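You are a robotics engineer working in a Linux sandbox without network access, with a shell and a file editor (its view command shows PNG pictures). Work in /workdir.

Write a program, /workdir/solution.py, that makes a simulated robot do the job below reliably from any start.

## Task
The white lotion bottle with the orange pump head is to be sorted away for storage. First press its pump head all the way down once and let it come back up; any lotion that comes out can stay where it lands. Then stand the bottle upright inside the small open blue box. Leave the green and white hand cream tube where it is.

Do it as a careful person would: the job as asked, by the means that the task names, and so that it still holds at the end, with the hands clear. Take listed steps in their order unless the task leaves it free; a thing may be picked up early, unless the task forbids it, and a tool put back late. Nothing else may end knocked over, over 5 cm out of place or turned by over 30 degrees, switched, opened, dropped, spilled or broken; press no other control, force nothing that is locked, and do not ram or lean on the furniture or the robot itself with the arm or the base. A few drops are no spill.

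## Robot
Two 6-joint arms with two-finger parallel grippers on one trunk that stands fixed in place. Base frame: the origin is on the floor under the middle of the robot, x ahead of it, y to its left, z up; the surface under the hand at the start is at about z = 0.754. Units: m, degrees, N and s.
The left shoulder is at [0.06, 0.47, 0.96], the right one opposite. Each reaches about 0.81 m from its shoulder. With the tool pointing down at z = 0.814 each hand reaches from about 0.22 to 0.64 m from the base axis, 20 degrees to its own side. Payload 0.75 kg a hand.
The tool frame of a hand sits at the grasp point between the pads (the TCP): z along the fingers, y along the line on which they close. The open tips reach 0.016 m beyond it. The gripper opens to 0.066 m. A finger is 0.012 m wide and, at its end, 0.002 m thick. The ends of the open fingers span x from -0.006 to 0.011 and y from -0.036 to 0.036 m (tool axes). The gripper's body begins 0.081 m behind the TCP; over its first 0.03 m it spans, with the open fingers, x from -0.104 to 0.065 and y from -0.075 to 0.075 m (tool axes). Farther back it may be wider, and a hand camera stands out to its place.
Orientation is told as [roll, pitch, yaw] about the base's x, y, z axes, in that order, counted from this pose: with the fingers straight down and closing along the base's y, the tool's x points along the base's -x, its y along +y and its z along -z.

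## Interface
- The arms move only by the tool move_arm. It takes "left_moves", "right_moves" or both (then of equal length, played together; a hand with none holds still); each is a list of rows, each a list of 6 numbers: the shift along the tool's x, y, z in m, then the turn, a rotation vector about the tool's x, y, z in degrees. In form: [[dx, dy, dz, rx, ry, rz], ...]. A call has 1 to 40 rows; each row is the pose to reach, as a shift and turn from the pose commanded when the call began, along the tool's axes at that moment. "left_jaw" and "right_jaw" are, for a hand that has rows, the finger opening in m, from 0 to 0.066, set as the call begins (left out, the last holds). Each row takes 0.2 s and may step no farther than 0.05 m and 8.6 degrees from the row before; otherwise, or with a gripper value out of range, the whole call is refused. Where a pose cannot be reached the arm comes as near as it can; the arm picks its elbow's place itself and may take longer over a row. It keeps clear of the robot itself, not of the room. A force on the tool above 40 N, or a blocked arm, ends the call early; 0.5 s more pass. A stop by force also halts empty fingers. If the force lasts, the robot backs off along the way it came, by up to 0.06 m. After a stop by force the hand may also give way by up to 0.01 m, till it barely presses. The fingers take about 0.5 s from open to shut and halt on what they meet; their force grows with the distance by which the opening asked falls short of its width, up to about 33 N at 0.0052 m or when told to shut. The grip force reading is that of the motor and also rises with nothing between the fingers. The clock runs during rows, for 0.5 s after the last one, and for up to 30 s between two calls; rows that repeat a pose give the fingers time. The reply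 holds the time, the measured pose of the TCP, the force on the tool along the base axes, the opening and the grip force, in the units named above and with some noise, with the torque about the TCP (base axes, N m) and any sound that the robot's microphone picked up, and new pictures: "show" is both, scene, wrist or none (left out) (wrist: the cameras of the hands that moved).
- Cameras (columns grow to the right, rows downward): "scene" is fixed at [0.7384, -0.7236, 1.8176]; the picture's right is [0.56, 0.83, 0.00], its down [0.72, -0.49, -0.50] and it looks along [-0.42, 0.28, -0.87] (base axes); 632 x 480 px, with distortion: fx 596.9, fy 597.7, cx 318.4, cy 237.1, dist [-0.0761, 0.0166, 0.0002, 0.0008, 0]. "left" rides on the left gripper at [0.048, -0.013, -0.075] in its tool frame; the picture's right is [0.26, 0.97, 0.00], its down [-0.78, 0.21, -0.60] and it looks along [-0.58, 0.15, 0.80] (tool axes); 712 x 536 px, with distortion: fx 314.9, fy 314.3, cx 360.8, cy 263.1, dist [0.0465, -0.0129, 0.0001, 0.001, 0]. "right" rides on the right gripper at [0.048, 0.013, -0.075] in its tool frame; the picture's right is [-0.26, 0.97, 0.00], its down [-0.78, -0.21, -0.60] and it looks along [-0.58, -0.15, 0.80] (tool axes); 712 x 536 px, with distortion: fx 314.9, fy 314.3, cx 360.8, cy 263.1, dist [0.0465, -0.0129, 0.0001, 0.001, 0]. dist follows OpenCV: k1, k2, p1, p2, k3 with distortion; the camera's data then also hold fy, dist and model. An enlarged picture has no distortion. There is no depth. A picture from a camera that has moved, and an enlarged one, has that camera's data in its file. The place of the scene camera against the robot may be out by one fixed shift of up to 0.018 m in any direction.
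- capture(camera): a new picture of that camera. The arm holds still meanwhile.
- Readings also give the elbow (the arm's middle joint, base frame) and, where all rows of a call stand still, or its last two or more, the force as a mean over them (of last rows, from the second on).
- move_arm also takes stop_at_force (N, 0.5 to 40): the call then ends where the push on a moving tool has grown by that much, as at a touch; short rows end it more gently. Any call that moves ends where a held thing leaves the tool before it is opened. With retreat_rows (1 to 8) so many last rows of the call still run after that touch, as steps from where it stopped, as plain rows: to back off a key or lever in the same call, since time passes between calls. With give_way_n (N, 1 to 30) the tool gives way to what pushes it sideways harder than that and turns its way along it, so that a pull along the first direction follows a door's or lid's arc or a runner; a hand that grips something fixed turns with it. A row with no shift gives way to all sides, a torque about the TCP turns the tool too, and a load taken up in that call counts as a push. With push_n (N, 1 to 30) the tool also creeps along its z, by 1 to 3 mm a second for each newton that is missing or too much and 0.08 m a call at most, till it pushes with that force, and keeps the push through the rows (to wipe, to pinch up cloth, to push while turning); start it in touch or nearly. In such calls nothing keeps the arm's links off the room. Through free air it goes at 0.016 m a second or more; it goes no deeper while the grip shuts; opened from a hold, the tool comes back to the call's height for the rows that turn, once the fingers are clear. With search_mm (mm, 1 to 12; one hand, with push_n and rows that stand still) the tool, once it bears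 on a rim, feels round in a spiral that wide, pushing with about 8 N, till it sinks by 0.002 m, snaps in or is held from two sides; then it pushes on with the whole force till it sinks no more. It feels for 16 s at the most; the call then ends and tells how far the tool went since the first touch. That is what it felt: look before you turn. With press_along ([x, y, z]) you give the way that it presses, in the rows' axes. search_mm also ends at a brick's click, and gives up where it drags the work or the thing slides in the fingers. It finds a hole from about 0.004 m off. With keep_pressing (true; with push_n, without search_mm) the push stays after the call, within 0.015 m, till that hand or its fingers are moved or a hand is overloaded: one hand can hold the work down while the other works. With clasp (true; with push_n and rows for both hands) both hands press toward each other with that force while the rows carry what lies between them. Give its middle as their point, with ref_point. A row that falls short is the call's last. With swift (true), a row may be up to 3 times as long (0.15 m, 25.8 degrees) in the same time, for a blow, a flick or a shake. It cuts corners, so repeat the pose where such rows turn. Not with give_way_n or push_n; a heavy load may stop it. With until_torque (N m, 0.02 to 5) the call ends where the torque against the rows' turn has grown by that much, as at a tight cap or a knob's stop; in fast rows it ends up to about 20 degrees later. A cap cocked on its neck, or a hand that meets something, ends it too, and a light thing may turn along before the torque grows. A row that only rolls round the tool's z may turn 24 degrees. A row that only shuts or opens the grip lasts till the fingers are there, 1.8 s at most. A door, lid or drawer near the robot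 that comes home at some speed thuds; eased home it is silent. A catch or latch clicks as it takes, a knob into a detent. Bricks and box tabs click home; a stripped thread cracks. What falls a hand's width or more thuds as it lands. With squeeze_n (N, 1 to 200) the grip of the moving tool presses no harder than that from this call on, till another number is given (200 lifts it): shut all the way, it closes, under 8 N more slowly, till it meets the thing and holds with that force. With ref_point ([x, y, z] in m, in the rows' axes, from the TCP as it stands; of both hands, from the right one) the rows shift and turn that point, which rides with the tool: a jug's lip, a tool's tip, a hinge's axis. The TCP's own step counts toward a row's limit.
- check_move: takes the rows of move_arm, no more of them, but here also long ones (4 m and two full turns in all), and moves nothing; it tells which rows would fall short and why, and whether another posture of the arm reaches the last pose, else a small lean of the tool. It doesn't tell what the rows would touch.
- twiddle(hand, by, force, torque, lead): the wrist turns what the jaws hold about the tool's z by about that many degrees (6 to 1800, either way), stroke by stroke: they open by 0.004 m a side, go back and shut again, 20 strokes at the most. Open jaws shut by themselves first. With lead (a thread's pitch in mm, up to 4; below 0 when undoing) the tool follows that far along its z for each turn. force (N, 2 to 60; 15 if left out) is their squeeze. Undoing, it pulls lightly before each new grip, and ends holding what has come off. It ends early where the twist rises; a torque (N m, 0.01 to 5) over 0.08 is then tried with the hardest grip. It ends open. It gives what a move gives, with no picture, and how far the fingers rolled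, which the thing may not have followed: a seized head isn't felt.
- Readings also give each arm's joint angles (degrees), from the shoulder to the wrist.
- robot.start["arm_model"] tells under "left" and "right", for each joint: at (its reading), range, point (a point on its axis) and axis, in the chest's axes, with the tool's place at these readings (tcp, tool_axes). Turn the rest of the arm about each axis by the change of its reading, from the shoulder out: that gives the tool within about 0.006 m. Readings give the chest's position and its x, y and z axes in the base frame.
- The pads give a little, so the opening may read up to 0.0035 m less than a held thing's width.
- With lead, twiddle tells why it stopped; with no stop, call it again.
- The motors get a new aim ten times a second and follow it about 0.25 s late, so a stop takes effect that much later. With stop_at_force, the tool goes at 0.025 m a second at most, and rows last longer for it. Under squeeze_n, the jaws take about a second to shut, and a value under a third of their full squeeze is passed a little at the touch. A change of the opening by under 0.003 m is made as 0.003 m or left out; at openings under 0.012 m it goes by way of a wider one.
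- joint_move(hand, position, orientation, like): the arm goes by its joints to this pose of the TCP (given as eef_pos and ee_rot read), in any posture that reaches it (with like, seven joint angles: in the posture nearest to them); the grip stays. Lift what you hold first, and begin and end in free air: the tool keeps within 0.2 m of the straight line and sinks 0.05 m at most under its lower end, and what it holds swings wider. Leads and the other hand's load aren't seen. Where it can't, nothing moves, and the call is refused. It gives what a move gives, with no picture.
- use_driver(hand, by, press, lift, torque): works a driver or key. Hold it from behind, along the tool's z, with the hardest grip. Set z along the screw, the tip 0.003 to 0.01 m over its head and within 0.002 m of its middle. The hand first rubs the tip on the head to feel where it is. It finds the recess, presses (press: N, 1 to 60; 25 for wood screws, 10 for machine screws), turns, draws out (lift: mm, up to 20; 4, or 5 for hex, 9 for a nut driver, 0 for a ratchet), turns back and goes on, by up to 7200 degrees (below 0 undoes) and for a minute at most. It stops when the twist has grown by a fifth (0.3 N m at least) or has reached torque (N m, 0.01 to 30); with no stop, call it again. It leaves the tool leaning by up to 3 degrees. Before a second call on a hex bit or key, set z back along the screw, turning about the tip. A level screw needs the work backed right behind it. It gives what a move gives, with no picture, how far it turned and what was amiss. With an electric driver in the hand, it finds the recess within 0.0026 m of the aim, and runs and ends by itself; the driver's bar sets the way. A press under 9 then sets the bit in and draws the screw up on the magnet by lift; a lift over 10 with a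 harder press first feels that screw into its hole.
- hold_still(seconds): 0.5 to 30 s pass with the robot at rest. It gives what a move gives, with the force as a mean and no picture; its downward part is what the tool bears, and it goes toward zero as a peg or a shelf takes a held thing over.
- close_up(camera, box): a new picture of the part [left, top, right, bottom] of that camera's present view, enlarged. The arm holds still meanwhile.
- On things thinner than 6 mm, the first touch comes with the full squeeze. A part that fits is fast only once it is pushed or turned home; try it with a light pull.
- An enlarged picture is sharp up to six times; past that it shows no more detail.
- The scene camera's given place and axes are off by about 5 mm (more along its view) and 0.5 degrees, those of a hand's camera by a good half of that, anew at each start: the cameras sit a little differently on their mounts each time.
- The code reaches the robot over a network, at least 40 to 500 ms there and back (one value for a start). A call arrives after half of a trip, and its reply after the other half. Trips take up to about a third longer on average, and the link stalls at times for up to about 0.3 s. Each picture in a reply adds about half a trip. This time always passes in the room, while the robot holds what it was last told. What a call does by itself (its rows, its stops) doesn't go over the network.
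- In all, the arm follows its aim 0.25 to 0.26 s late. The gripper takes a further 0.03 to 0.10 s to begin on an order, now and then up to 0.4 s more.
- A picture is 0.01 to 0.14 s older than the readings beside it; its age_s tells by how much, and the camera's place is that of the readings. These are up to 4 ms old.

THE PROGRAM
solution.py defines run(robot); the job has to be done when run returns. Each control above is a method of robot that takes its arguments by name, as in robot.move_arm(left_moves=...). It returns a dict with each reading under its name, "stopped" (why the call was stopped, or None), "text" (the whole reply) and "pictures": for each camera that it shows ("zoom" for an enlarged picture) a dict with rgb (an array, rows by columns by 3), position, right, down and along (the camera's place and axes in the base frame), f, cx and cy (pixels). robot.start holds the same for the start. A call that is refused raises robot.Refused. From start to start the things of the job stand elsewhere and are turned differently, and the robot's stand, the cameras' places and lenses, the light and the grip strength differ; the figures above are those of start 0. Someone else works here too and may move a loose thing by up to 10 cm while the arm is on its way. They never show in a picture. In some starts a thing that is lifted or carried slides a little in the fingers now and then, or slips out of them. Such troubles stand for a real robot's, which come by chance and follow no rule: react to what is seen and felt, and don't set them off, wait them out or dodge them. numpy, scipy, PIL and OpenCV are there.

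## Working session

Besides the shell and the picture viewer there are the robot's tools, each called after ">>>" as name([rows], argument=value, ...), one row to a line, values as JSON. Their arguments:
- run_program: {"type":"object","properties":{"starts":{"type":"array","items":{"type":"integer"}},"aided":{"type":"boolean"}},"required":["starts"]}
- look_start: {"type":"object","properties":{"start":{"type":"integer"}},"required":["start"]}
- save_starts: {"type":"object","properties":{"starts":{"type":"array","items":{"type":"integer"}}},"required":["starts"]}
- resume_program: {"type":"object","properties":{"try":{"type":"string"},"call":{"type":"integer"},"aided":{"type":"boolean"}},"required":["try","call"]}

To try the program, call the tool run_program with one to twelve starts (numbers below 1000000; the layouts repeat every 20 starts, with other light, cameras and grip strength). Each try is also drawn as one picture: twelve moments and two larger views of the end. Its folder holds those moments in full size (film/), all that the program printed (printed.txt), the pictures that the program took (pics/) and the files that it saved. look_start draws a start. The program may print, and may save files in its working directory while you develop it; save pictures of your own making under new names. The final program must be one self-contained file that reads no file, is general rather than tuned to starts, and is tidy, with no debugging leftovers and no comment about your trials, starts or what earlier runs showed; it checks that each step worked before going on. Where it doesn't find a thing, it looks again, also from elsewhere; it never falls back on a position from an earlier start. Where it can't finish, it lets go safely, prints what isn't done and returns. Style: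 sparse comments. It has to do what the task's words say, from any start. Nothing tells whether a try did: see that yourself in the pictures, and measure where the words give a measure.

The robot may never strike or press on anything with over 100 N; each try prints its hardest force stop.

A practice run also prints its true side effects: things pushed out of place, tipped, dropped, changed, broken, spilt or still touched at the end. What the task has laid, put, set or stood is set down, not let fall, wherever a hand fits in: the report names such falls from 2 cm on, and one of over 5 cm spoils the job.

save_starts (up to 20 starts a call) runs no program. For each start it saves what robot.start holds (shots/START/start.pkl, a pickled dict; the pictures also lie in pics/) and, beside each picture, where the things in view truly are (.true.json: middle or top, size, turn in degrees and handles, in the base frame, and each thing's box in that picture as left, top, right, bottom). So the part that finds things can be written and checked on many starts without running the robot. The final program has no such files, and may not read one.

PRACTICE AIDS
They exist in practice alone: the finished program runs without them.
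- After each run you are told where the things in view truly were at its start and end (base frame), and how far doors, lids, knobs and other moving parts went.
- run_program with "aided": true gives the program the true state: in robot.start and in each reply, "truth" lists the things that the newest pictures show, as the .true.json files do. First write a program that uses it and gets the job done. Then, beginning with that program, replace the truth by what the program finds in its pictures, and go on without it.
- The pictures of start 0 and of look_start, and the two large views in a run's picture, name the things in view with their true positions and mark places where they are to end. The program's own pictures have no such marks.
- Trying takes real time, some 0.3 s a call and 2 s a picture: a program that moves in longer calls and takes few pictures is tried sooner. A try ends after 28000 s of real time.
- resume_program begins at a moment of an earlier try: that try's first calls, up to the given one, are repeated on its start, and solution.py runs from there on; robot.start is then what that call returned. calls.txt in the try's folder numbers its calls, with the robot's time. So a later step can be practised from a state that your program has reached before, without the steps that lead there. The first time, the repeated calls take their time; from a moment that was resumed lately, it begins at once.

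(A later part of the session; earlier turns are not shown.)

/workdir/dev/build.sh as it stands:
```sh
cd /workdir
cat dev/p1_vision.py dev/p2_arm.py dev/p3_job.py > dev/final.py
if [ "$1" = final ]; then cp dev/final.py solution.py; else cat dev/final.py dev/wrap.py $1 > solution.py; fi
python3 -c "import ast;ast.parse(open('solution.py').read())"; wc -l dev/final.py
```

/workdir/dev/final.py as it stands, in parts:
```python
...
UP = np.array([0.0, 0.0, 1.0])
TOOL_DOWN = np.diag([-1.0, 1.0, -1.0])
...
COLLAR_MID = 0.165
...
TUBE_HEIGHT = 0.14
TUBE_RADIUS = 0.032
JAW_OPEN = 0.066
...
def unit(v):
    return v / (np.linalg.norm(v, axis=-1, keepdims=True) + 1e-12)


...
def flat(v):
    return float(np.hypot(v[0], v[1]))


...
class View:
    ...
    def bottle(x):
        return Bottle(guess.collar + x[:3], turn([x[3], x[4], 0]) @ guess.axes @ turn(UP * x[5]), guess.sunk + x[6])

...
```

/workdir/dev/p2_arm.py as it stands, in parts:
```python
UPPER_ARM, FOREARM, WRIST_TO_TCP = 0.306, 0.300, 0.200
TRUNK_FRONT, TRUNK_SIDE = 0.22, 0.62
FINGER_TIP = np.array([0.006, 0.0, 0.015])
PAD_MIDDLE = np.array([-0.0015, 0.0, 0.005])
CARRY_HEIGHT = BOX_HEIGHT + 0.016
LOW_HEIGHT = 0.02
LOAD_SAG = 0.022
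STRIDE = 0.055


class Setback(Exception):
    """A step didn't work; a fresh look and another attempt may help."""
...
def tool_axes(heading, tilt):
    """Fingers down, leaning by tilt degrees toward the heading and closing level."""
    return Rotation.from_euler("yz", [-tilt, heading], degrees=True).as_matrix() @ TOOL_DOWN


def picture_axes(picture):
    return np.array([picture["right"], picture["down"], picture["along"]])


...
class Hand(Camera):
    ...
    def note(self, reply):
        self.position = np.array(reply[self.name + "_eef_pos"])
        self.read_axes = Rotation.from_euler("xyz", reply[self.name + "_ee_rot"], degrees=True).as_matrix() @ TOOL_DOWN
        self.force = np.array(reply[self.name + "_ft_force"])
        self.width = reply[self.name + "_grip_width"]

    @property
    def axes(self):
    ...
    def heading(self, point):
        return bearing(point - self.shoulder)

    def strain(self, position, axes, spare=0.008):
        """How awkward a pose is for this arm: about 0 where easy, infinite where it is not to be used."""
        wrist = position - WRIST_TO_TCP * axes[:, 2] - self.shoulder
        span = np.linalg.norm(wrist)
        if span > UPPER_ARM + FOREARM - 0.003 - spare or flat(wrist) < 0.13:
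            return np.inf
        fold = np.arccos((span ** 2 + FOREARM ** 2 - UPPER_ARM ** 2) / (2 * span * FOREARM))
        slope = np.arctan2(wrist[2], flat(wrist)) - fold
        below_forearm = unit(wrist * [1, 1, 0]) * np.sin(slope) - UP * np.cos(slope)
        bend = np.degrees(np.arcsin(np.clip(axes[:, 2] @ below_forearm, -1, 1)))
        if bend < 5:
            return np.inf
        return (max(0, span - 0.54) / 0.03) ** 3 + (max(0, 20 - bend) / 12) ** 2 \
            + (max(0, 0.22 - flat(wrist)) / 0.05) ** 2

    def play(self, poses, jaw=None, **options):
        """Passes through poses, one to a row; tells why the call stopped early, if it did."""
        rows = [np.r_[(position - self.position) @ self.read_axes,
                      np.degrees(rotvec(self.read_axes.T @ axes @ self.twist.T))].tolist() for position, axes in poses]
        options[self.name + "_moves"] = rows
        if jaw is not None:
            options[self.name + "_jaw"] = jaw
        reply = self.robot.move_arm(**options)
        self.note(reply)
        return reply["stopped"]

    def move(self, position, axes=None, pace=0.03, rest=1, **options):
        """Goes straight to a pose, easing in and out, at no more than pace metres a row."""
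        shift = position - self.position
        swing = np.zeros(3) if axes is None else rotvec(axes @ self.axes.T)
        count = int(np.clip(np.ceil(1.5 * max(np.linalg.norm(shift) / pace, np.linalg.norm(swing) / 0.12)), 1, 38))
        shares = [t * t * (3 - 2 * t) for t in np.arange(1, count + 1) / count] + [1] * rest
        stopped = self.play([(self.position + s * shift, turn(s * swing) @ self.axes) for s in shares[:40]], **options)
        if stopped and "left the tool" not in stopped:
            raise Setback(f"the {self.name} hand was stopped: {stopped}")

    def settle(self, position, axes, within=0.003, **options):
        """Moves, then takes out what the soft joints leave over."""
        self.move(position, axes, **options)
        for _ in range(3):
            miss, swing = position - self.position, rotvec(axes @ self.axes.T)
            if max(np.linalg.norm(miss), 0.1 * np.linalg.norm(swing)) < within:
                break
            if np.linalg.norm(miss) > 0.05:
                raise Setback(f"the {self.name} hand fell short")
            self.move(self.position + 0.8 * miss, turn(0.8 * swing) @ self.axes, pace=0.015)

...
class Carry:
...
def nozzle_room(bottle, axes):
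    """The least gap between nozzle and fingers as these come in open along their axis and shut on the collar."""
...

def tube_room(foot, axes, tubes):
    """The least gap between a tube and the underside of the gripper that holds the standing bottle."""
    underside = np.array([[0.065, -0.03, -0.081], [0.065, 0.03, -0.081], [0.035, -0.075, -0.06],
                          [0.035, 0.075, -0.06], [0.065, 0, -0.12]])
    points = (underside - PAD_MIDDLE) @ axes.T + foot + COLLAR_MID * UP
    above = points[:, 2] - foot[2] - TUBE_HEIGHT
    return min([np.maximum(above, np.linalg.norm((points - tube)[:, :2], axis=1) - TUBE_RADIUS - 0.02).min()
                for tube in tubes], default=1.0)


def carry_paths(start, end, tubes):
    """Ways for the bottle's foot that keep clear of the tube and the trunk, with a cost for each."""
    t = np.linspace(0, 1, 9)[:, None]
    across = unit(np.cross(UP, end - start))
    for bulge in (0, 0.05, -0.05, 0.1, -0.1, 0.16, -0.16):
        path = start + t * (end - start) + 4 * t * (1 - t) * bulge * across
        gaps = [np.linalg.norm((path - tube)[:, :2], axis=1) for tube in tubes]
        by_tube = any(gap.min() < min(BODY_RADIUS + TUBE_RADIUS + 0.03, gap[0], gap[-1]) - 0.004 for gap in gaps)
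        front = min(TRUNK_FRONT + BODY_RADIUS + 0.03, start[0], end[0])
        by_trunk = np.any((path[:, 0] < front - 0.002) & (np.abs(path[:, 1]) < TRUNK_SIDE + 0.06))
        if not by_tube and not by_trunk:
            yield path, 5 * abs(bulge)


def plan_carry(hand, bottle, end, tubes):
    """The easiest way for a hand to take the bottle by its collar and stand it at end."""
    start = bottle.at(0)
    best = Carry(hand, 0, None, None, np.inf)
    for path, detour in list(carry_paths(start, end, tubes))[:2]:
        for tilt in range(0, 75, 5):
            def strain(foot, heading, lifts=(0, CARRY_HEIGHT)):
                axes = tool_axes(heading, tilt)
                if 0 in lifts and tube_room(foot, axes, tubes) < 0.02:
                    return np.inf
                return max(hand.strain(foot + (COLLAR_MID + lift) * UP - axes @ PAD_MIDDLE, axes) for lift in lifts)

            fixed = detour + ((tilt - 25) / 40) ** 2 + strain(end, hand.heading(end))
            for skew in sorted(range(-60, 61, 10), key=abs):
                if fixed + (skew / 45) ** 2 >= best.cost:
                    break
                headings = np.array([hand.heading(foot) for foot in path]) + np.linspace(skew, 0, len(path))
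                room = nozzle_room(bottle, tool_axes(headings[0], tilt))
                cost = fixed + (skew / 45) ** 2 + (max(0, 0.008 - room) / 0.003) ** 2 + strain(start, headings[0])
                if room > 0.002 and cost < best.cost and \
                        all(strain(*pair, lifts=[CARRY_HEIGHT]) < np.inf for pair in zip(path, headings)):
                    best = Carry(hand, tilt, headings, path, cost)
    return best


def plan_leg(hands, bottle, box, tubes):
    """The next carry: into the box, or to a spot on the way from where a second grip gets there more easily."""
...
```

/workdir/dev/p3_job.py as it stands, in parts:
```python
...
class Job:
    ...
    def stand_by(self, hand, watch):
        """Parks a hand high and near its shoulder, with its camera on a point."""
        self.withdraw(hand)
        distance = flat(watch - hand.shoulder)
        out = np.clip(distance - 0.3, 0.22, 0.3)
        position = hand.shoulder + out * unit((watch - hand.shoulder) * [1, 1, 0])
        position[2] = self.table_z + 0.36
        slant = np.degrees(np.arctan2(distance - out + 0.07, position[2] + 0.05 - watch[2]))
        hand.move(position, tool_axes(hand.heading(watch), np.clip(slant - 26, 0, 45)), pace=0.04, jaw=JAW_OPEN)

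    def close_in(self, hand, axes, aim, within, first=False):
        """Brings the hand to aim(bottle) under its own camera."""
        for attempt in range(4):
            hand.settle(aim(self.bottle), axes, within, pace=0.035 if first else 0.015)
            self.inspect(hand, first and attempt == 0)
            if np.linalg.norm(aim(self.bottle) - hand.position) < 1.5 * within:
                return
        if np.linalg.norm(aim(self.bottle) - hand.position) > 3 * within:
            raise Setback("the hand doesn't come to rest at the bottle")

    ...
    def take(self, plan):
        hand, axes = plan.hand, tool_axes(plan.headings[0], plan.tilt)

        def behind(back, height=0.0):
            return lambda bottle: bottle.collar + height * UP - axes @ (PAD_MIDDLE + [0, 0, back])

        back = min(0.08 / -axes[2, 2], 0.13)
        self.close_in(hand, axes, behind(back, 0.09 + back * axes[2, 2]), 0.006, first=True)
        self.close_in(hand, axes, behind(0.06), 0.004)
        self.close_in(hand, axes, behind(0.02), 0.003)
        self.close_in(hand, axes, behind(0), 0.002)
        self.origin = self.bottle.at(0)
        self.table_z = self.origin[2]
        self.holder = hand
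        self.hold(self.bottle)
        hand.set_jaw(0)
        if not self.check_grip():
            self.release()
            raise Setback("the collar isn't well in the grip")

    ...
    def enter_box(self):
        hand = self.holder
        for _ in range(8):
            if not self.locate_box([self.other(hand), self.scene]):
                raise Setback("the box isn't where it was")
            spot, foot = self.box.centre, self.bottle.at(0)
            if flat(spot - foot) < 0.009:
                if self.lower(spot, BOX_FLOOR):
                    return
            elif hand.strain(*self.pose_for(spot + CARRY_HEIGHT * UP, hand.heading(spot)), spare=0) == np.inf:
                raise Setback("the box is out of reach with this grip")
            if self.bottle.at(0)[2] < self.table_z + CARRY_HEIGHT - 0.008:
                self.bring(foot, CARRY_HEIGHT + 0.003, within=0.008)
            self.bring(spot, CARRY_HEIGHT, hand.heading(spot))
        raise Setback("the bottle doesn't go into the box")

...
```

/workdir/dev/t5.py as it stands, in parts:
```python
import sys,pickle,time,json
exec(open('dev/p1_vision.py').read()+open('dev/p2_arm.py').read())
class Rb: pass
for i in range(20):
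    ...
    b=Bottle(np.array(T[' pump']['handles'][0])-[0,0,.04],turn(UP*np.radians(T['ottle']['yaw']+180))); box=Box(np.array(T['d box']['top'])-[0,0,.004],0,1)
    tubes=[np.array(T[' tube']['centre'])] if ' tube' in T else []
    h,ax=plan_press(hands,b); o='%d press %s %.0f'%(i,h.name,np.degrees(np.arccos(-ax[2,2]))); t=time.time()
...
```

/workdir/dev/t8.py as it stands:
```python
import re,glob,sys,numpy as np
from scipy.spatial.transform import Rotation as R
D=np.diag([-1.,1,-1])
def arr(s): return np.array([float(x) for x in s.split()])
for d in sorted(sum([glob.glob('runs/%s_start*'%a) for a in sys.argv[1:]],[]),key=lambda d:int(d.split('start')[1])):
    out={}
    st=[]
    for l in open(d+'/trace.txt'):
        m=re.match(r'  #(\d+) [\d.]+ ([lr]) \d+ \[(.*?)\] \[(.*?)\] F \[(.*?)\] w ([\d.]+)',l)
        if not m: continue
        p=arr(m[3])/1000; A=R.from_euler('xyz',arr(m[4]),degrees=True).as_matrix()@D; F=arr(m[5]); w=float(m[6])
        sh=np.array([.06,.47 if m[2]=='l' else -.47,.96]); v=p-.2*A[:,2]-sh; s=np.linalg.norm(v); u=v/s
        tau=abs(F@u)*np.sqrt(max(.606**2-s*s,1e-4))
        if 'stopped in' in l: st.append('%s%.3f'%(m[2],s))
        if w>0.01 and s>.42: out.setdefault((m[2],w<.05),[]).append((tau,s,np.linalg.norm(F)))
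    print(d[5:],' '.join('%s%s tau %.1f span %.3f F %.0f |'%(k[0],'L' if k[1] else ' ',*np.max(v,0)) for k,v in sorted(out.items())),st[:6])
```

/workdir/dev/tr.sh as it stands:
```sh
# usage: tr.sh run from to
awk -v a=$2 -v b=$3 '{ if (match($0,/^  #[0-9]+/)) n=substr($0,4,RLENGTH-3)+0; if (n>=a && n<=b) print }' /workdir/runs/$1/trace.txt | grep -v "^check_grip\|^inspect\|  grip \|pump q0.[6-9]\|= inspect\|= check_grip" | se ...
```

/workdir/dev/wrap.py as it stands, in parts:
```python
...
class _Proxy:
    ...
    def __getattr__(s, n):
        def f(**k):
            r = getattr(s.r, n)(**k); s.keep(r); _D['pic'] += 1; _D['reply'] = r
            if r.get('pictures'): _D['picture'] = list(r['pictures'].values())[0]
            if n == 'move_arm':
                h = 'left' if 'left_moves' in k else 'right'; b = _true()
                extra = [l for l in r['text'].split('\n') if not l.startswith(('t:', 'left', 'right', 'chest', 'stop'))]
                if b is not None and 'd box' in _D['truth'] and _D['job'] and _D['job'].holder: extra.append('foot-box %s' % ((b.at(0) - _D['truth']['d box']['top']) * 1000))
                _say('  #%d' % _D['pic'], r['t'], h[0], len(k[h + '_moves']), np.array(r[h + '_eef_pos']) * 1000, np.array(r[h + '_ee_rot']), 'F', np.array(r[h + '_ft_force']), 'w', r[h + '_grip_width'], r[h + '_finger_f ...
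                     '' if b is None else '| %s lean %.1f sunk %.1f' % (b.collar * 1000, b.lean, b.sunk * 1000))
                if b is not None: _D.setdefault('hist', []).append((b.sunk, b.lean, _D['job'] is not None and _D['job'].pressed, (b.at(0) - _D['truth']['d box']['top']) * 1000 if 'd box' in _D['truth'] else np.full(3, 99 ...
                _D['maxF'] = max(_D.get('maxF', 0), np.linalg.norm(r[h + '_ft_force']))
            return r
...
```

View /workdir/v/a.png

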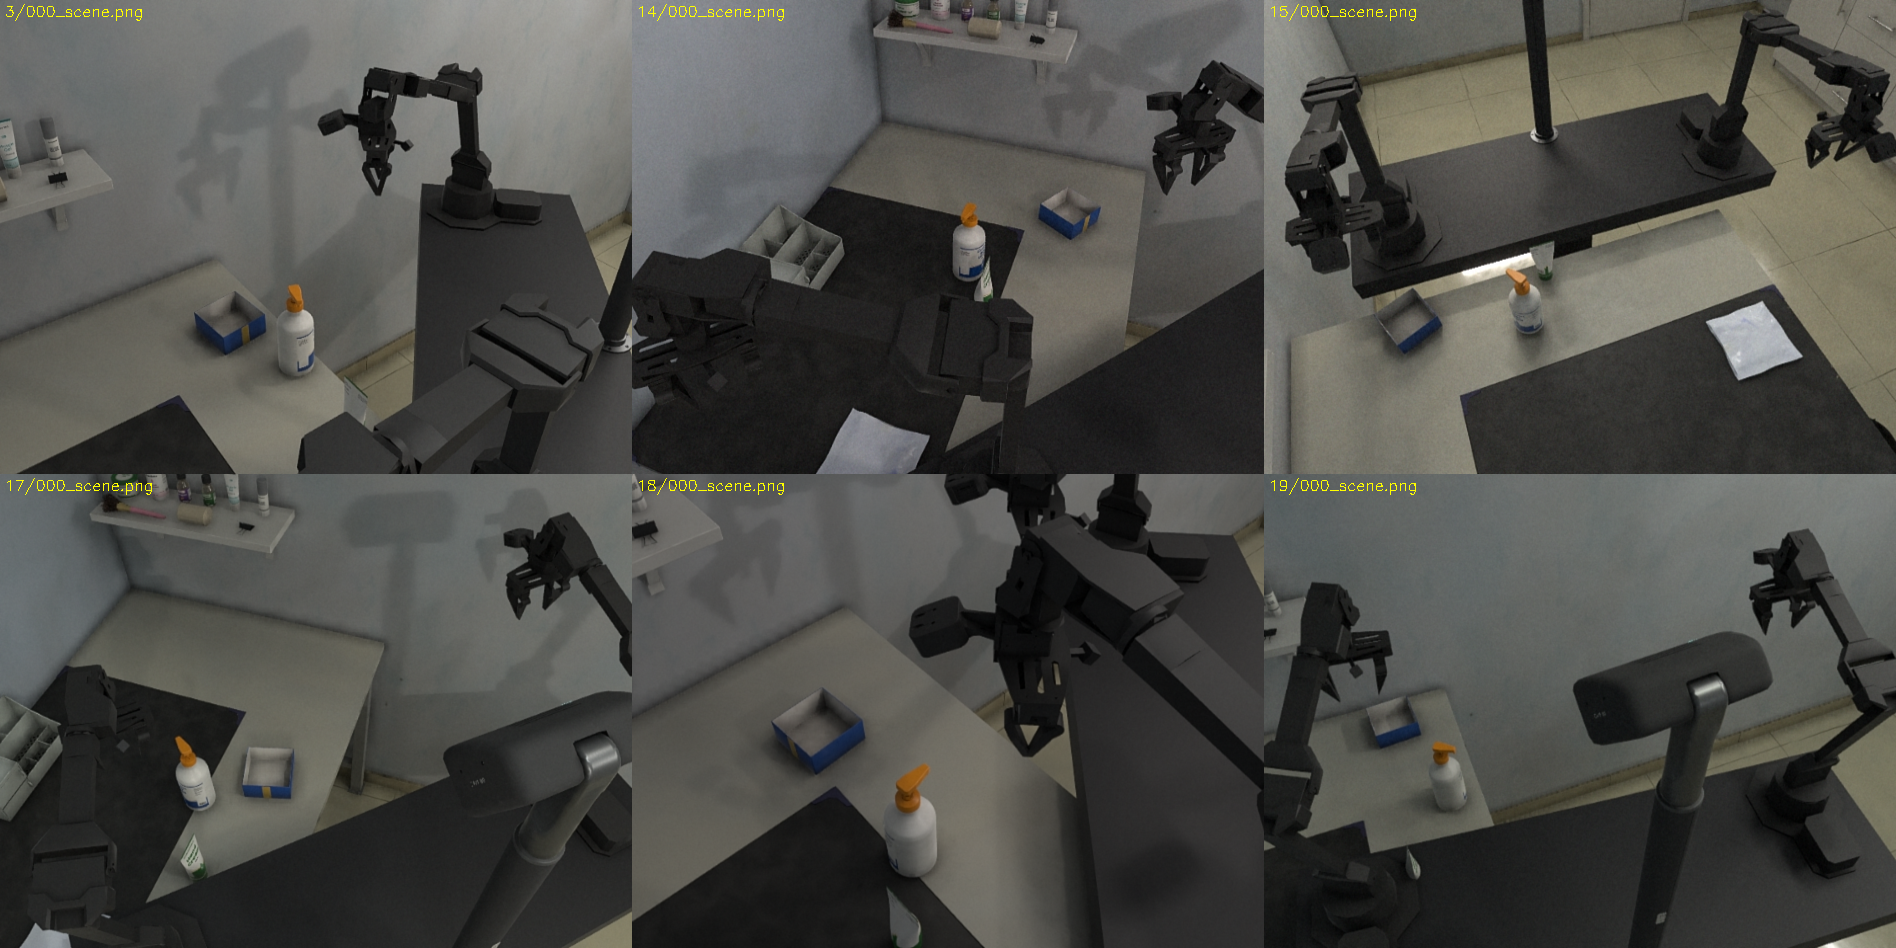

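```bash
cd /workdir && python3 - <<'E'
import re
s=open('dev/p2_arm.py').read()
old=s[s.index('    def strain(self'):s.index('    def play(self')]
new='''    def posture(self, position, axes):
        """The wrist's place from the shoulder, and how many degrees the tool bends down from the forearm."""
        wrist = position - WRIST_TO_TCP * axes[:, 2] - self.shoulder
        span = np.linalg.norm(wrist)
        fold = np.arccos(min(1, (span ** 2 + FOREARM ** 2 - UPPER_ARM ** 2) / (2 * span * FOREARM)))
        slope = np.arctan2(wrist[2], flat(wrist)) - fold
        below_forearm = unit(wrist * [1, 1, 0]) * np.sin(slope) - UP * np.cos(slope)
        return wrist, float(np.degrees(np.arcsin(np.clip(axes[:, 2] @ below_forearm, -1, 1))))

    def strain(self, position, axes, easy_span=FREE_SPAN):
        """How awkward a pose is for this arm: about 0 where easy, infinite where it is not to be used."""
        wrist, bend = self.posture(position, axes)
        span = np.linalg.norm(wrist)
        if is_level(axes):
            bend = -bend
        if span > UPPER_ARM + FOREARM - 0.01 or flat(wrist) < (0.3 if is_level(axes) else 0.13) or bend < 5:
            return np.inf
        return (max(0, span - easy_span) / 0.03) ** 3 + (max(0, 20 - bend) / 12) ** 2 \\
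            + (max(0, 0.22 - flat(wrist)) / 0.05) ** 2

'''
s=s.replace(old,new)
s=s.replace('''TRUNK_FRONT, TRUNK_SIDE''','''# Easy distances from shoulder to wrist; beyond them the joints' friction reads as a large force.
FREE_SPAN, PLACING_SPAN, LIFTING_SPAN = 0.54, 0.52, 0.495
TRUNK_FRONT, TRUNK_SIDE''',1)
s=s.replace('''def picture_axes(''','''def is_level(axes):
    """Whether the fingers lie so flat that the wrist has to bend upward."""
    return axes[2, 2] > -np.cos(np.radians(72))


def picture_axes(''',1)
old=s[s.index("        for tilt in range(0, 75, 5):\n            def strain"):s.index("    return best\n\n\ndef plan_leg")]
new='''        for tilt in TILTS:
            def strain(foot, heading, easy_span, lifts=(0, CARRY_HEIGHT)):
                axes = tool_axes(heading, tilt)
                if tube_room(foot + min(lifts) * UP, axes, tubes) < 0.02:
                    return np.inf
                return max(hand.strain(foot + (COLLAR_MID + lift) * UP - axes @ PAD_MIDDLE, axes, easy_span)
                           for lift in lifts)

            fixed = detour + ((tilt - 25) / 45) ** 2 + strain(end, hand.heading(end), PLACING_SPAN)
            for skew in sorted(range(-60, 61, 10), key=abs):
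                if fixed + (skew / 45) ** 2 >= best.cost:
                    break
                headings = np.array([hand.heading(foot) for foot in path]) + np.linspace(skew, 0, len(path))
                room = nozzle_room(bottle, tool_axes(headings[0], tilt))
                cost = fixed + (skew / 45) ** 2 + (max(0, 0.008 - room) / 0.003) ** 2 \\
                    + strain(start, headings[0], LIFTING_SPAN)
                if room > 0.002 and cost < best.cost and \\
                        all(strain(*pair, FREE_SPAN, [LOW_HEIGHT]) < np.inf for pair in zip(path, headings)):
                    best = Carry(hand, tilt, headings, path, cost)
'''
s=s.replace(old,new)
s=s.replace("STRIDE = 0.055\n","STRIDE = 0.055\nTILTS = [*range(0, 65, 5), 80, 85]\n")
old=s[s.index("def tube_room"):s.index("def carry_paths")]
new='''def tube_room(foot, axes, tubes):
    """The least gap between a tube and the underside of the gripper that holds the upright bottle."""
    underside = np.array([[0.065, -0.03, -0.081], [0.065, 0.03, -0.081], [0.035, -0.075, -0.06],
                          [0.035, 0.075, -0.06], [0.065, 0, -0.12], [0.04, 0, -0.17], [0.04, 0, -0.22]])
    points = (underside - PAD_MIDDLE) @ axes.T + foot + COLLAR_MID * UP
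    return min([np.maximum(points[:, 2] - tube[2] - TUBE_HEIGHT,
                           np.linalg.norm((points - tube)[:, :2], axis=1) - TUBE_RADIUS - 0.02).min()
                for tube in tubes], default=1.0)


'''
s=s.replace(old,new)
open('dev/p2_arm.py','w').write(s)
E
python3 dev/t5.py; sed -i 's/^class Rb: pass/class Rb: pass\nif len(sys.argv)>1: TILTS=TILTS[:-2]/' dev/t5.py; python3 dev/t5.py 1
```

```text
0 press right 30 | right tilt 25 skew 0 cost 0.0 room 14.5 span 0.411 0.332 0.0s
1 press left 30 | right tilt 80 skew -20 cost 1.7 room 8.9 span 0.419 0.481 0.0s
2 press left 30 | right tilt 85 skew 0 cost 2.3 room 7.3 span 0.519 0.393 0.0s
3 press left 30 | right tilt 80 skew 0 cost 1.6 room 20.0 span 0.465 0.508 0.1s
4 press left 30 | left tilt 80 skew -30 cost 2.2 room 9.0 span 0.353 0.480 0.1s
5 press left 30 | right tilt 85 skew 30 cost 4.0 room 4.0 span 0.502 0.378 0.4s
6 press left 30 | left tilt 55 skew -50 cost 2.2 room 17.2 span 0.426 0.538 0.0s
7 press right 30 | right tilt 25 skew 30 cost 0.6 room 6.9 span 0.441 0.421 0.0s
8 press right 30 | right tilt 25 skew 0 cost 0.0 room 13.5 span 0.494 0.435 0.0s
9 press left 30 | left tilt 55 skew -60 cost 4.1 room 5.5 span 0.443 0.516 0.4s
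10 press right 30 | right tilt 80 skew -20 cost 1.7 room 10.0 span 0.423 0.438 0.0s
11 press left 35 | right tilt 85 skew 10 cost 3.0 room 25.5 span 0.528 0.419 0.1s
12 press left 30 | left tilt 15 skew 10 cost 0.2 room 7.1 span 0.439 0.529 | right tilt 80 skew 0 cost 1.5 room 10.1 span 0.483 0.344 0.6s
13 press left 30 | left tilt 55 skew 30 cost 2.3 room 7.5 span 0.462 0.541 0.1s
14 press left 30 | left tilt 50 skew -30 cost 1.2 room 7.8 span 0.468 0.541 | right tilt 85 skew 0 cost 2.9 room 9.0 span 0.528 0.440 0.4s
15 press right 30 | right tilt 5 skew 0 cost 0.5 room 6.6 span 0.451 0.313 0.0s
16 press right 35 | right tilt 45 skew -30 cost 2.1 room 5.6 span 0.524 0.508 0.0s
17 press left 30 | left tilt 30 skew 0 cost 0.0 room 7.9 span 0.364 0.445 0.0s
18 press left 30 | left tilt 85 skew 30 cost 5.8 room 2.9 span 0.314 0.547 0.3s
19 press left 30 | left tilt 40 skew -30 cost 0.6 room 9.0 span 0.292 0.456 0.0s
0 press right 30 | right tilt 25 skew 0 cost 0.0 room 14.5 span 0.411 0.332 0.0s
1 press left 30 | right tilt 50 skew -40 cost 2.0 room 6.0 span 0.512 0.543 0.0s
2 press left 30 | left tilt 40 skew -30 cost 0.7 room 16.9 span 0.440 0.536 | right tilt 50 skew -10 cost 1.8 room 10.2 span 0.515 0.463 0.3s
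3 press left 30 | right tilt 55 skew -10 cost 2.9 room 9.8 span 0.519 0.557 0.0s
4 press left 30 | left tilt 50 skew -50 cost 2.3 room 6.2 span 0.451 0.543 0.1s
5 press left 30 | left tilt 50 skew -40 cost 1.4 room 24.8 span 0.459 0.541 | right tilt 45 skew -30 cost 1.2 room 7.5 span 0.518 0.467 0.4s
6 press left 30 | left tilt 55 skew -50 cost 2.2 room 17.2 span 0.426 0.538 0.0s
7 press right 30 | right tilt 25 skew 30 cost 0.6 room 6.9 span 0.441 0.421 0.0s
8 press right 30 | right tilt 25 skew 0 cost 0.0 room 13.5 span 0.494 0.435 0.0s
9 press left 30 | left tilt 55 skew -60 cost 4.1 room 5.5 span 0.443 0.516 0.3s
10 press right 30 | right tilt 50 skew -40 cost 1.8 room 7.2 span 0.516 0.504 0.0s
11 press left 35 | right tilt 55 skew 10 cost 21.2 room 21.4 span 0.578 0.533 | right tilt 50 skew 0 cost 5.7 room 19.8 span 0.547 0.488 0.2s
12 press left 30 | left tilt 55 skew -60 cost 5.4 room 5.3 span 0.403 0.562 0.5s
13 press left 30 | left tilt 55 skew 30 cost 2.3 room 7.5 span 0.462 0.541 0.1s
14 press left 30 | left tilt 50 skew -30 cost 1.2 room 7.8 span 0.468 0.541 | right tilt 55 skew 10 cost 29.5 room 2.6 span 0.584 0.496 0.3s
15 press right 30 | right tilt 5 skew 0 cost 0.5 room 6.6 span 0.451 0.313 0.0s
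16 press right 35 | right tilt 45 skew -30 cost 2.1 room 5.6 span 0.524 0.508 0.0s
17 press left 30 | left tilt 30 skew 0 cost 0.0 room 7.9 span 0.364 0.445 0.0s
18 press left 30 | right tilt 60 skew 0 cost 30.1 room 4.5 span 0.586 0.538 0.2s
19 press left 30 | left tilt 40 skew -30 cost 0.6 room 9.0 span 0.292 0.456 0.0s
```

```bash
cd /workdir && python3 - <<'E'
s=open('dev/p2_arm.py').read()
old=s[s.index("def tube_room"):s.index("def carry_paths")]
new='''def hand_room(foot, axes, tubes):
    """The least gap from tube or trunk to the gripper's underside, at the bottle and backing away from it."""
    underside = np.array([[x, side * y, z - back] for x, y, z in ((0.065, 0.03, -0.081), (0.035, 0.075, -0.06))
                          for side in (1, -1) for back in (0, 0.05, 0.1, 0.15)])
    points = (underside - PAD_MIDDLE) @ axes.T + foot + COLLAR_MID * UP
    gaps = [np.maximum(points[:, 2] - tube[2] - TUBE_HEIGHT,
                       np.linalg.norm((points - tube)[:, :2], axis=1) - TUBE_RADIUS - 0.02) for tube in tubes]
    gaps.append(np.max(np.abs(points) - [TRUNK_FRONT, TRUNK_SIDE, TRUNK_TOP], 1))
    return np.min(gaps)


'''
s=s.replace(old,new).replace('tube_room(','hand_room(')
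s=s.replace("TRUNK_FRONT, TRUNK_SIDE = 0.22, 0.62","TRUNK_FRONT, TRUNK_SIDE, TRUNK_TOP = 0.22, 0.62, 0.85")
s=s.replace('''        shift = position - self.position
        swing = np.zeros(3)''','''        if axes is not None and is_level(axes) != is_level(self.axes) and rotvec_angle(axes, self.axes) > 0.35:
            return self.swing_over(position, axes)
        shift = position - self.position
        swing = np.zeros(3)''',1) if False else s
s=s.replace('''    def settle(self''','''    def reach(self, position, axes):
        """Goes to a pose in free air; by the joints where the wrist has to swing through straight."""
        bend = self.posture(position, axes)[1]
        if bend * self.joints[5] > 0 and abs(self.joints[4]) < 90:
            return self.move(position, axes, pace=0.035, jaw=JAW_OPEN)
        turned = Rotation.from_matrix(axes @ self.twist.T @ TOOL_DOWN).as_euler("xyz", degrees=True)
        reply = self.robot.joint_move(hand=self.name, position=position.tolist(), orientation=turned.tolist(),
                                      like=[*self.joints[:4], 0, bend, 0])
        self.note(reply)
        if reply["stopped"]:
            raise Setback(f"the {self.name} hand was stopped: {reply['stopped']}")

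    def settle(self''',1)
s=s.replace('''        self.width = reply[self.name + "_grip_width"]
''','''        self.width = reply[self.name + "_grip_width"]
        self.joints = reply[self.name + "_joint angles"]
''',1)
open('dev/p2_arm.py','w').write(s)
s=open('dev/p3_job.py').read()
s=s.replace("hand.move(position, tool_axes(hand.heading(watch), np.clip(slant - 26, 0, 45)), pace=0.04, jaw=JAW_OPEN)","hand.reach(position, tool_axes(hand.heading(watch), np.clip(slant - 26, 0, 45)))")
s=s.replace('''        for attempt in range(4):
            hand.settle(aim(self.bottle), axes, within, pace=0.035 if first else 0.015)
''','''        if first:
            hand.reach(aim(self.bottle), axes)
        for attempt in range(4):
            hand.settle(aim(self.bottle), axes, within, pace=0.015)
''')
s=s.replace('''        back = min(0.08 / -axes[2, 2], 0.13)
        self.close_in(hand, axes, behind(back, 0.09 + back * axes[2, 2]), 0.006, first=True)
''','''        self.close_in(hand, axes, behind(min(0.08 / -axes[2, 2], 0.15), 0.015), 0.006, first=True)
''')
s=s.replace(", hand.heading(spot)), spare=0) == np.inf",", hand.heading(spot))) == np.inf")
open('dev/p3_job.py','w').write(s)
s=open('dev/wrap.py').read()
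s=s.replace("if n == 'move_arm':\n                h = 'left' if 'left_moves' in k else 'right';","if n in ('move_arm', 'joint_move'):\n                h = k.get('hand') or ('left' if 'left_moves' in k else 'right');")
s=s.replace("len(k[h + '_moves'])","len(k.get(h + '_moves', []))").replace("r[h + '_finger_force'],","r[h + '_finger_force'], 'j%.0f,%.0f' % tuple(r[h + '_joint angles'][4:6]),")
open('dev/wrap.py','w').write(s)
E
sed -i "s/np.array(T\[' tube'\]\['centre'\])/np.array(T[' tube']['centre'])-[0,0,.07]/" dev/t5.py; python3 dev/t5.py; sh dev/build.sh
```

```text
0 press right 30 | right tilt 25 skew 0 cost 0.0 room 14.5 span 0.411 0.332 0.0s
1 press left 30 | left tilt 50 skew 40 cost 1.6 room 17.2 span 0.437 0.543 0.0s
2 press left 30 | right tilt 85 skew 0 cost 2.3 room 7.3 span 0.519 0.393 0.0s
3 press left 30 | right tilt 80 skew 0 cost 1.6 room 20.0 span 0.465 0.508 0.0s
4 press left 30 | left tilt 50 skew -50 cost 2.3 room 6.2 span 0.451 0.543 0.1s
5 press left 30 | right tilt 85 skew 30 cost 4.0 room 4.0 span 0.502 0.378 0.5s
6 press left 30 | left tilt 55 skew -50 cost 2.2 room 17.2 span 0.426 0.538 0.1s
7 press right 30 | right tilt 25 skew 30 cost 0.6 room 6.9 span 0.441 0.421 0.0s
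8 press right 30 | right tilt 25 skew 0 cost 0.0 room 13.5 span 0.494 0.435 0.0s
9 press left 30 | left tilt 50 skew 40 cost 1.5 room 7.8 span 0.403 0.531 0.1s
10 press right 30 | right tilt 80 skew -20 cost 1.7 room 10.0 span 0.423 0.438 0.0s
11 press left 35 | right tilt 85 skew 10 cost 3.0 room 25.5 span 0.528 0.419 0.1s
12 press left 30 | left tilt 25 skew 0 cost 0.0 room 10.7 span 0.403 0.493 | right tilt 80 skew 0 cost 1.5 room 13.4 span 0.483 0.344 0.8s
13 press left 30 | left tilt 55 skew 30 cost 2.3 room 7.5 span 0.462 0.541 0.1s
14 press left 30 | left tilt 50 skew -30 cost 1.2 room 7.8 span 0.468 0.541 | right tilt 85 skew 0 cost 2.9 room 9.0 span 0.528 0.440 0.5s
15 press right 30 | right tilt 5 skew 0 cost 0.5 room 6.6 span 0.451 0.313 0.0s
16 press right 35 | right tilt 45 skew -30 cost 2.1 room 5.6 span 0.524 0.508 0.0s
17 press left 30 | left tilt 30 skew 0 cost 0.0 room 7.9 span 0.364 0.445 0.1s
18 press left 30 | left tilt 40 skew -40 cost 0.9 room 8.3 span 0.421 0.482 | left tilt 85 skew 10 cost 2.5 room 18.4 span 0.382 0.547 0.5s
19 press left 30 | left tilt 40 skew -30 cost 0.6 room 9.0 span 0.292 0.456 0.0s
1110 dev/final.py
```

>>> run_program(starts=[11,14,18], aided=true)

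```text
start 11: the program ran to its end; ended at 341 s after 357 calls; force stops 4, the hardest at 40 N; side effects: none; picture: runs/015_start11/film.png
truly, at the start (base frame, m): body lotion pump bottle pump middle [0.535, 0.089, 0.945], slid to -0.0 (shut 0.0, open 0.013); body lotion pump bottle middle [0.534, 0.079, 0.835], turned -93.0 degrees; card box top [0.587, -0.143, 0.751], turned 22.0 degrees; hand cream tube middle [0.402, 0.128, 0.817], turned -48.0 degrees
truly, at the end (base frame, m): body lotion pump bottle pump middle [0.53, 0.067, 0.945], slid to -0.0 (shut 0.0, open 0.013); body lotion pump bottle middle [0.525, 0.058, 0.835], turned -115.0 degrees; card box top [0.587, -0.143, 0.751], turned 22.0 degrees; gift box middle [0.587, -0.143, 0.773], turned 22.0 degrees; hand cream tube middle [0.402, 0.128, 0.817], turned -48.0 degrees
truly, parts that move: body lotion pump bottle pump slides from 0 (shut) to 13 (open) mm: -0 at the start, -0 to 13 on the way, -0 at the end; binder clip jaw turns from 0 (shut) to 40 (open) degrees: -0 at the start, -0 to -0 on the way, -0 at the end
Trying again: the right hand was stopped: stopped in row 3 (right hand): the force on the tool passed its limit at 40 N (the readings are from after the stop); the commanded pose is now the measured one
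Trying again: the right hand was stopped: stopped in row 3 (right hand): the force on the tool passed its limit at 40 N (the readings are from after the stop); the commanded pose is now the measured one
Trying again: the right hand was stopped: stopped in row 3 (right hand): the force on the tool passed its limit at 40 N (the readings are from after the stop); the commanded pose is now the measured one
Trying again: the right hand was stopped: stopped in row 3 (right hand): the force on the tool passed its limit at 40 N (the readings are from after the stop); the commanded pose is now the measured one
Trying again: the bottle doesn't stand where it was seen
Trying again: the bottle doesn't stand where it was seen
Trying again: the bottle doesn't stand where it was seen
Trying again: the bottle doesn't stand where it was seen
Trying again: the bottle doesn't stand where it was seen
Trying again: the bottle doesn't stand where it was seen
Trying again: the bottle doesn't stand where it was seen
Trying again: the bottle doesn't stand where it was seen
Trying again: the bottle doesn't stand where it was seen
Trying again: the bottle doesn't stand where it was seen
Trying again: the bottle doesn't stand where it was seen
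Trying again: the bottle doesn't stand where it was seen
Not done: the bottle doesn't stand in the blue box.
maxF 35 cpu 23 presses 1 presslean 0.8 lean 1.7 later sunk 0.0 rim None

start 14: the program ran to its end; ended at 575 s after 498 calls; force stops 7, the hardest at 40 N; side effects: none; picture: runs/015_start14/film.png
truly, at the start (base frame, m): body lotion pump bottle pump middle [0.561, 0.22, 0.953], slid to -0.0 (shut 0.0, open 0.013); body lotion pump bottle middle [0.566, 0.211, 0.843], turned -56.0 degrees; card box top [0.591, -0.112, 0.759], turned 101.0 degrees; white plastic pouch middle [0.256, 0.602, 0.761]; clear tape middle [0.299, 0.551, 0.764]
truly, at the end (base frame, m): body lotion pump bottle pump middle [0.588, -0.104, 0.957], slid to -0.0 (shut 0.0, open 0.013); body lotion pump bottle middle [0.594, -0.111, 0.847], turned -49.0 degrees; card box top [0.591, -0.112, 0.759], turned 101.0 degrees; hand cream tube middle [0.455, 0.242, 0.825], turned -49.0 degrees
truly, parts that move: body lotion pump bottle pump slides from 0 (shut) to 13 (open) mm: -0 at the start, -0 to 13 on the way, -0 at the end; upper organiser drawer slides from 0 (shut) to 130 (open) mm: 0 at the start, 0 to 0 on the way, 0 at the end; binder clip jaw turns from 0 (shut) to 40 (open) degrees: -0 at the start, -0 to -0 on the way, -0 at the end
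Trying again: the right hand was stopped: stopped in row 3 (right hand): the force on the tool passed its limit at 40 N (the readings are from after the stop); the commanded pose is now the measured one
Trying again: the right hand was stopped: stopped in row 2 (right hand): the force on the tool passed its limit at 40 N (the readings are from after the stop); the commanded pose is now the measured one
Trying again: the right hand was stopped: stopped in row 3 (right hand): the force on the tool passed its limit at 40 N (the readings are from after the stop); the commanded pose is now the measured one
Trying again: the right hand was stopped: stopped in row 3 (right hand): the force on the tool passed its limit at 40 N (the readings are from after the stop); the commanded pose is now the measured one
Trying again: the right hand was stopped: stopped in row 3 (right hand): the force on the tool passed its limit at 40 N (the readings are from after the stop); the commanded pose is now the measured one
Trying again: the right hand was stopped: stopped in row 3 (right hand): the force on the tool passed its limit at 40 N (the readings are from after the stop); the commanded pose is now the measured one
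Trying again: the right hand was stopped: stopped in row 3 (right hand): the force on the tool passed its limit at 40 N (the readings are from after the stop); the commanded pose is now the measured one
maxF 36 cpu 29 presses 1 presslean 1.0 lean 5.6 later sunk 0.0 rim [ 3.9 -2. ]

start 18: the program ran to its end; ended at 211 s after 188 calls; force stops 0; side effects: none; picture: runs/015_start18/film.png
truly, at the start (base frame, m): body lotion pump bottle pump middle [0.424, 0.174, 0.951], slid to -0.0 (shut 0.0, open 0.013); body lotion pump bottle middle [0.43, 0.181, 0.841], turned 50.0 degrees; card box top [0.609, -0.038, 0.757], turned 139.0 degrees; hand cream tube middle [0.428, 0.312, 0.823], turned -46.0 degrees
truly, at the end (base frame, m): body lotion pump bottle pump middle [0.611, -0.043, 0.955], slid to -0.0 (shut 0.0, open 0.013); body lotion pump bottle middle [0.615, -0.034, 0.845], turned 66.0 degrees; hand cream tube middle [0.428, 0.312, 0.823], turned -46.0 degrees
truly, parts that move: body lotion pump bottle pump slides from 0 (shut) to 13 (open) mm: -0 at the start, -0 to 13 on the way, -0 at the end; binder clip jaw turns from 0 (shut) to 40 (open) degrees: -0 at the start, -0 to -0 on the way, -0 at the end
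maxF 29 cpu 15 presses 1 presslean 1.2 lean 4.0 later sunk 0.0 rim [10.7  3.5]
```

```bash
cd /workdir && sh dev/tr.sh 015_start11 44 75; sh dev/tr.sh 015_start11 255 272; python3 dev/t8.py 015
```

```text
 #45 37.6 l 3 [531.1 82.1 954.7] [ 0.5 -29.3 -38.7] F [-15.2 10. 23.8] w 0.0 25.9 j-1,52 | [535. 79. 911.7] lean 0.0 sunk 13.0
ease_off left 
 #47 39.3 l 3 [530.8 83. 956.5] [ 0.7 -27.6 -38.8] F [-12.8 9. 15. ] w 0.0 25.9 j-1,55 | [534. 79.7 912. ] lean 0.6 sunk 11.6
 #48 40.5 l 3 [530.9 83.1 959.3] [ 0.7 -26.9 -38.7] F [-11. 7.9 10.6] w 0.0 25.6 j-1,57 | [534. 79.7 912.2] lean 0.6 sunk 9.0
 #49 41.6 l 3 [531.4 82.7 961.3] [ 0.6 -27.1 -38.6] F [ 10.8 -11.2 13.7] w 0.0 26.3 j-1,57 | [535. 79.6 911.7] lean 0.3 sunk 6.9
 #50 42.8 l 3 [529.7 84.1 963.1] [ 0.5 -26.6 -38.4] F [-2.3 0.9 2.1] w 0.0 25.8 j-1,58 | [533.3 80.7 912.4] lean 0.8 sunk 5.3
 #51 44.0 l 3 [530.2 84.5 966.3] [ 0.5 -26.8 -38.4] F [ 7.4 -5.9 0.6] w 0.0 25.9 j-1,58 | [533.3 80.7 912.4] lean 0.8 sunk 2.4
 #52 45.2 l 3 [530.6 84.3 968.4] [ 0.5 -26.9 -38.3] F [ 2.7 -3.4 -5.4] w 0.0 26.1 j-1,58 | [535. 79. 911.8] lean 0.0 sunk 0.1
 #53 46.4 l 3 [531.1 84.5 980.9] [ 0.6 -28. -38.4] F [ 1.3 0. -8. ] w 0.0 25.8 j-1,58 | [535. 79. 911.7] lean 0.0
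 #54 48.2 l 4 [531.2 84.6 984.2] [ 0.8 -28.2 -38.5] F [-3.6 1.4 -7.7] w 0.066 0.0 j-2,59 | [535. 79. 911.7] lean 0.0
 #55 49.4 l 3 [ 524.7 87.7 1014.7] [ 0.2 -29.6 -38.6] F [ 17.8 -15.2 2.8] w 0.066 0.1 j-1,60 | [535. 79. 911.7] lean 0.0
 #56 50.4 l 2 [ 523.6 89.6 1012.7] [ 0.8 -29. -38.9] F [ 17.5 -12.3 4.2] w 0.066 0.0 j-2,61 | [535. 79. 911.7] lean 0.0
store_bottle
locate_box 
 #59 box q0.45 [ 584.7 -140.6 747.7] from [ 34.6 62. 142.1] err [-2.3 2.4] relerr [-1. 1.9]
 = locate_box collar err [-1.3 0.5 1.3] foot err [-1.3 0.5 1.3] FUSED [-1. 1.9]
stand_by left 
 #61 55.2 l 15 [ 251.8 243.2 1115. ] [ 0.7 -37.2 -49.5] F [ 7.4 -7.2 5.3] w 0.066 0.1 j-2,59 | [535. 79. 911.7] lean 0.0
take right tilt 85 heads [69.2 32.1] cost 5.4
 #62 58.3 r 0 [476. -66.4 931.5] [ 2.7 -83.8 66.4] F [-12.9 -7.2 5.8] w 0.066 0.1 j-48,-53 | [535. 79. 911.7] lean 0.0
 #63 59.3 r 2 [478.3 -64.9 935.5] [ 4.6 -84.4 64.6] F [-10.1 -5.2 3.4] w 0.066 0.0 j-48,-53 | [535. 79. 911.7] lean 0.0
 #65 61.2 r 5 [507.7 -79.1 946.1] [ 54.9 -84.3 15. ] F [-13.5 -6. 5. ] w 0.066 0.1 j-54,-56 | [535. 79. 911.7] lean 0.0
 #67 64.3 r 11 [538.1 3.2 918.2] [ 55.7 -83.7 13.8] F [-15.7 -12.4 5.8] w 0.066 0.1 j-51,-47 | [535. 79. 911.7] lean 0.0
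 #69 65.7 r 2 [533.3 5.5 912.4] [ 54.3 -82.3 15.2] F [ 8.2 4.1 -3.6] w 0.066 0.0 j-51,-46 | [535. 79. 911.7] lean 0.0
 #70 66.7 r 2 [531.7 4.4 909.2] [ 54.2 -81.7 15.4] F [14.5 8.5 -7.8] w 0.066 0.0 j-51,-46 | [535. 79. 911.7] lean 0.0
 #71 67.7 r 2 [532.3 4.4 910.1] [ 52.6 -81.9 16.8] F [16.5 11.5 -9.7] w 0.066 0.0 j-51,-46 | [535. 79. 911.7] lean 0.0
 #72 68.7 r 2 [530.8 5.7 918.9] [ 54.6 -82.6 14.8] F [ 17.8 11.2 -10.3] w 0.066 0.0 j-51,-46 | [535. 79. 911.7] lean 0.0
 #74 70.6 r 5 [545.7 40.9 942.5] [ 61.6 -84.5 8.3] F [-16.7 -13.3 4.5] w 0.066 0.0 j-54,-41 | [535. 79. 911.7] lean 0.0
 #75 72.0 r 4 [546.6 41.7 921.6] [ 52.1 -82.9 17.3] F [-15.5 -14.3 5.7] w 0.066 0.1 j-54,-40 | [535. 79. 911.7] lean 0.0
 #255 246.4 r 3 [446.1 -71.2 955.5] [ 30.9 -78.7 27.6] F [ -9.9 -10.3 4.9] w 0.066 0.1 j-30,-43 | [525. 58. 911.7] lean 0.0
 #256 pump q0.06 [504.4 -17.5 902.6] lean 5.1 sunk 0.0 err [-20.6 -75.5 -9.2]
!! inspect Setback("the bottle doesn't stand where it was seen")
!! take Setback("the bottle doesn't stand where it was seen")
!! store_bottle Setback("the bottle doesn't stand where it was seen")
 #257 249.7 r 11 [ 402.9 -142.3 960.4] [ 30.9 -77.5 28.2] F [11.1 9.6 -8.2] w 0.066 0.0 j-36,-49 | [525. 58. 911.7] lean 0.0
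 #258 251.3 r 5 [ 398.6 -145.3 993.3] [ 32. -77.1 27.3] F [ -0.4 -0.3 -11.9] w 0.066 0.1 j-41,-43 | [525. 58. 911.7] lean 0.0
find_bottle
store_bottle
locate_box 
 #262 box q0.56 [ 583.9 -139.2 748.8] from [ 34.6 62.1 142.2] err [-3.1 3.8] relerr [-1.9 1.4]
 = locate_box collar err [-1.1 2.3 3. ] foot err [-1.1 2.3 3. ] FUSED [-1.9 1.4]
stand_by left 
 #264 253.4 l 2 [ 255.7 242. 1108.2] [ 0. -35.9 -49.2] F [0.2 0.1 1.6] w 0.066 0.0 j-0,59 | [525. 58. 911.7] lean 0.0
take right tilt 80 heads [58.8 32.3] cost 1.8
 #265 255.2 r 6 [447.2 -71.7 972. ] [ 33.2 -80.3 25.2] F [-10. -10. 2.] w 0.066 0.1 j-30,-42 | [525. 58. 911.7] lean 0.0
 #266 256.4 r 3 [445.7 -70.1 956.6] [ 30.7 -78.7 27.9] F [-6.8 -5.6 4.7] w 0.066 0.0 j-30,-42 | [525. 58. 911.7] lean 0.0
 #267 pump q0.06 [491.3 -14.5 902.7] lean 5.9 sunk 0.0 err [-33.7 -72.5 -9.1]
!! inspect Setback("the bottle doesn't stand where it was seen")
!! take Setback("the bottle doesn't stand where it was seen")
!! store_bottle Setback("the bottle doesn't stand where it was seen")
 #268 259.7 r 11 [ 401.2 -143.1 960. ] [ 30.7 -77.4 28.1] F [10.5 9.5 -8.2] w 0.066 0.0 j-35,-49 | [525. 58. 911.7] lean 0.0
 #269 261.3 r 5 [ 397. -146.1 993.9] [ 31.4 -77.1 27.5] F [ -0.5 -0.1 -11.8] w 0.066 0.1 j-40,-43 | [525. 58. 911.7] lean 0.0
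find_bottle
store_bottle
locate_box 
015_start11 l  tau 5.6 span 0.553 F 24 | r  tau 7.7 span 0.544 F 26 | rL tau 9.2 span 0.544 F 35 | ['r0.543', 'r0.537', 'r0.518', 'r0.514']
015_start14 l  tau 7.7 span 0.527 F 26 | lL tau 7.7 span 0.527 F 26 | r  tau 8.1 span 0.515 F 23 | rL tau 10.4 span 0.519 F 36 | ['r0.515', 'r0.512', 'r0.508', 'r0.506', 'r0.502', 'r0.498']
015_start18 l  tau 7.5 span 0.540 F 25 | lL tau 8.2 span 0.543 F 29 | []
```

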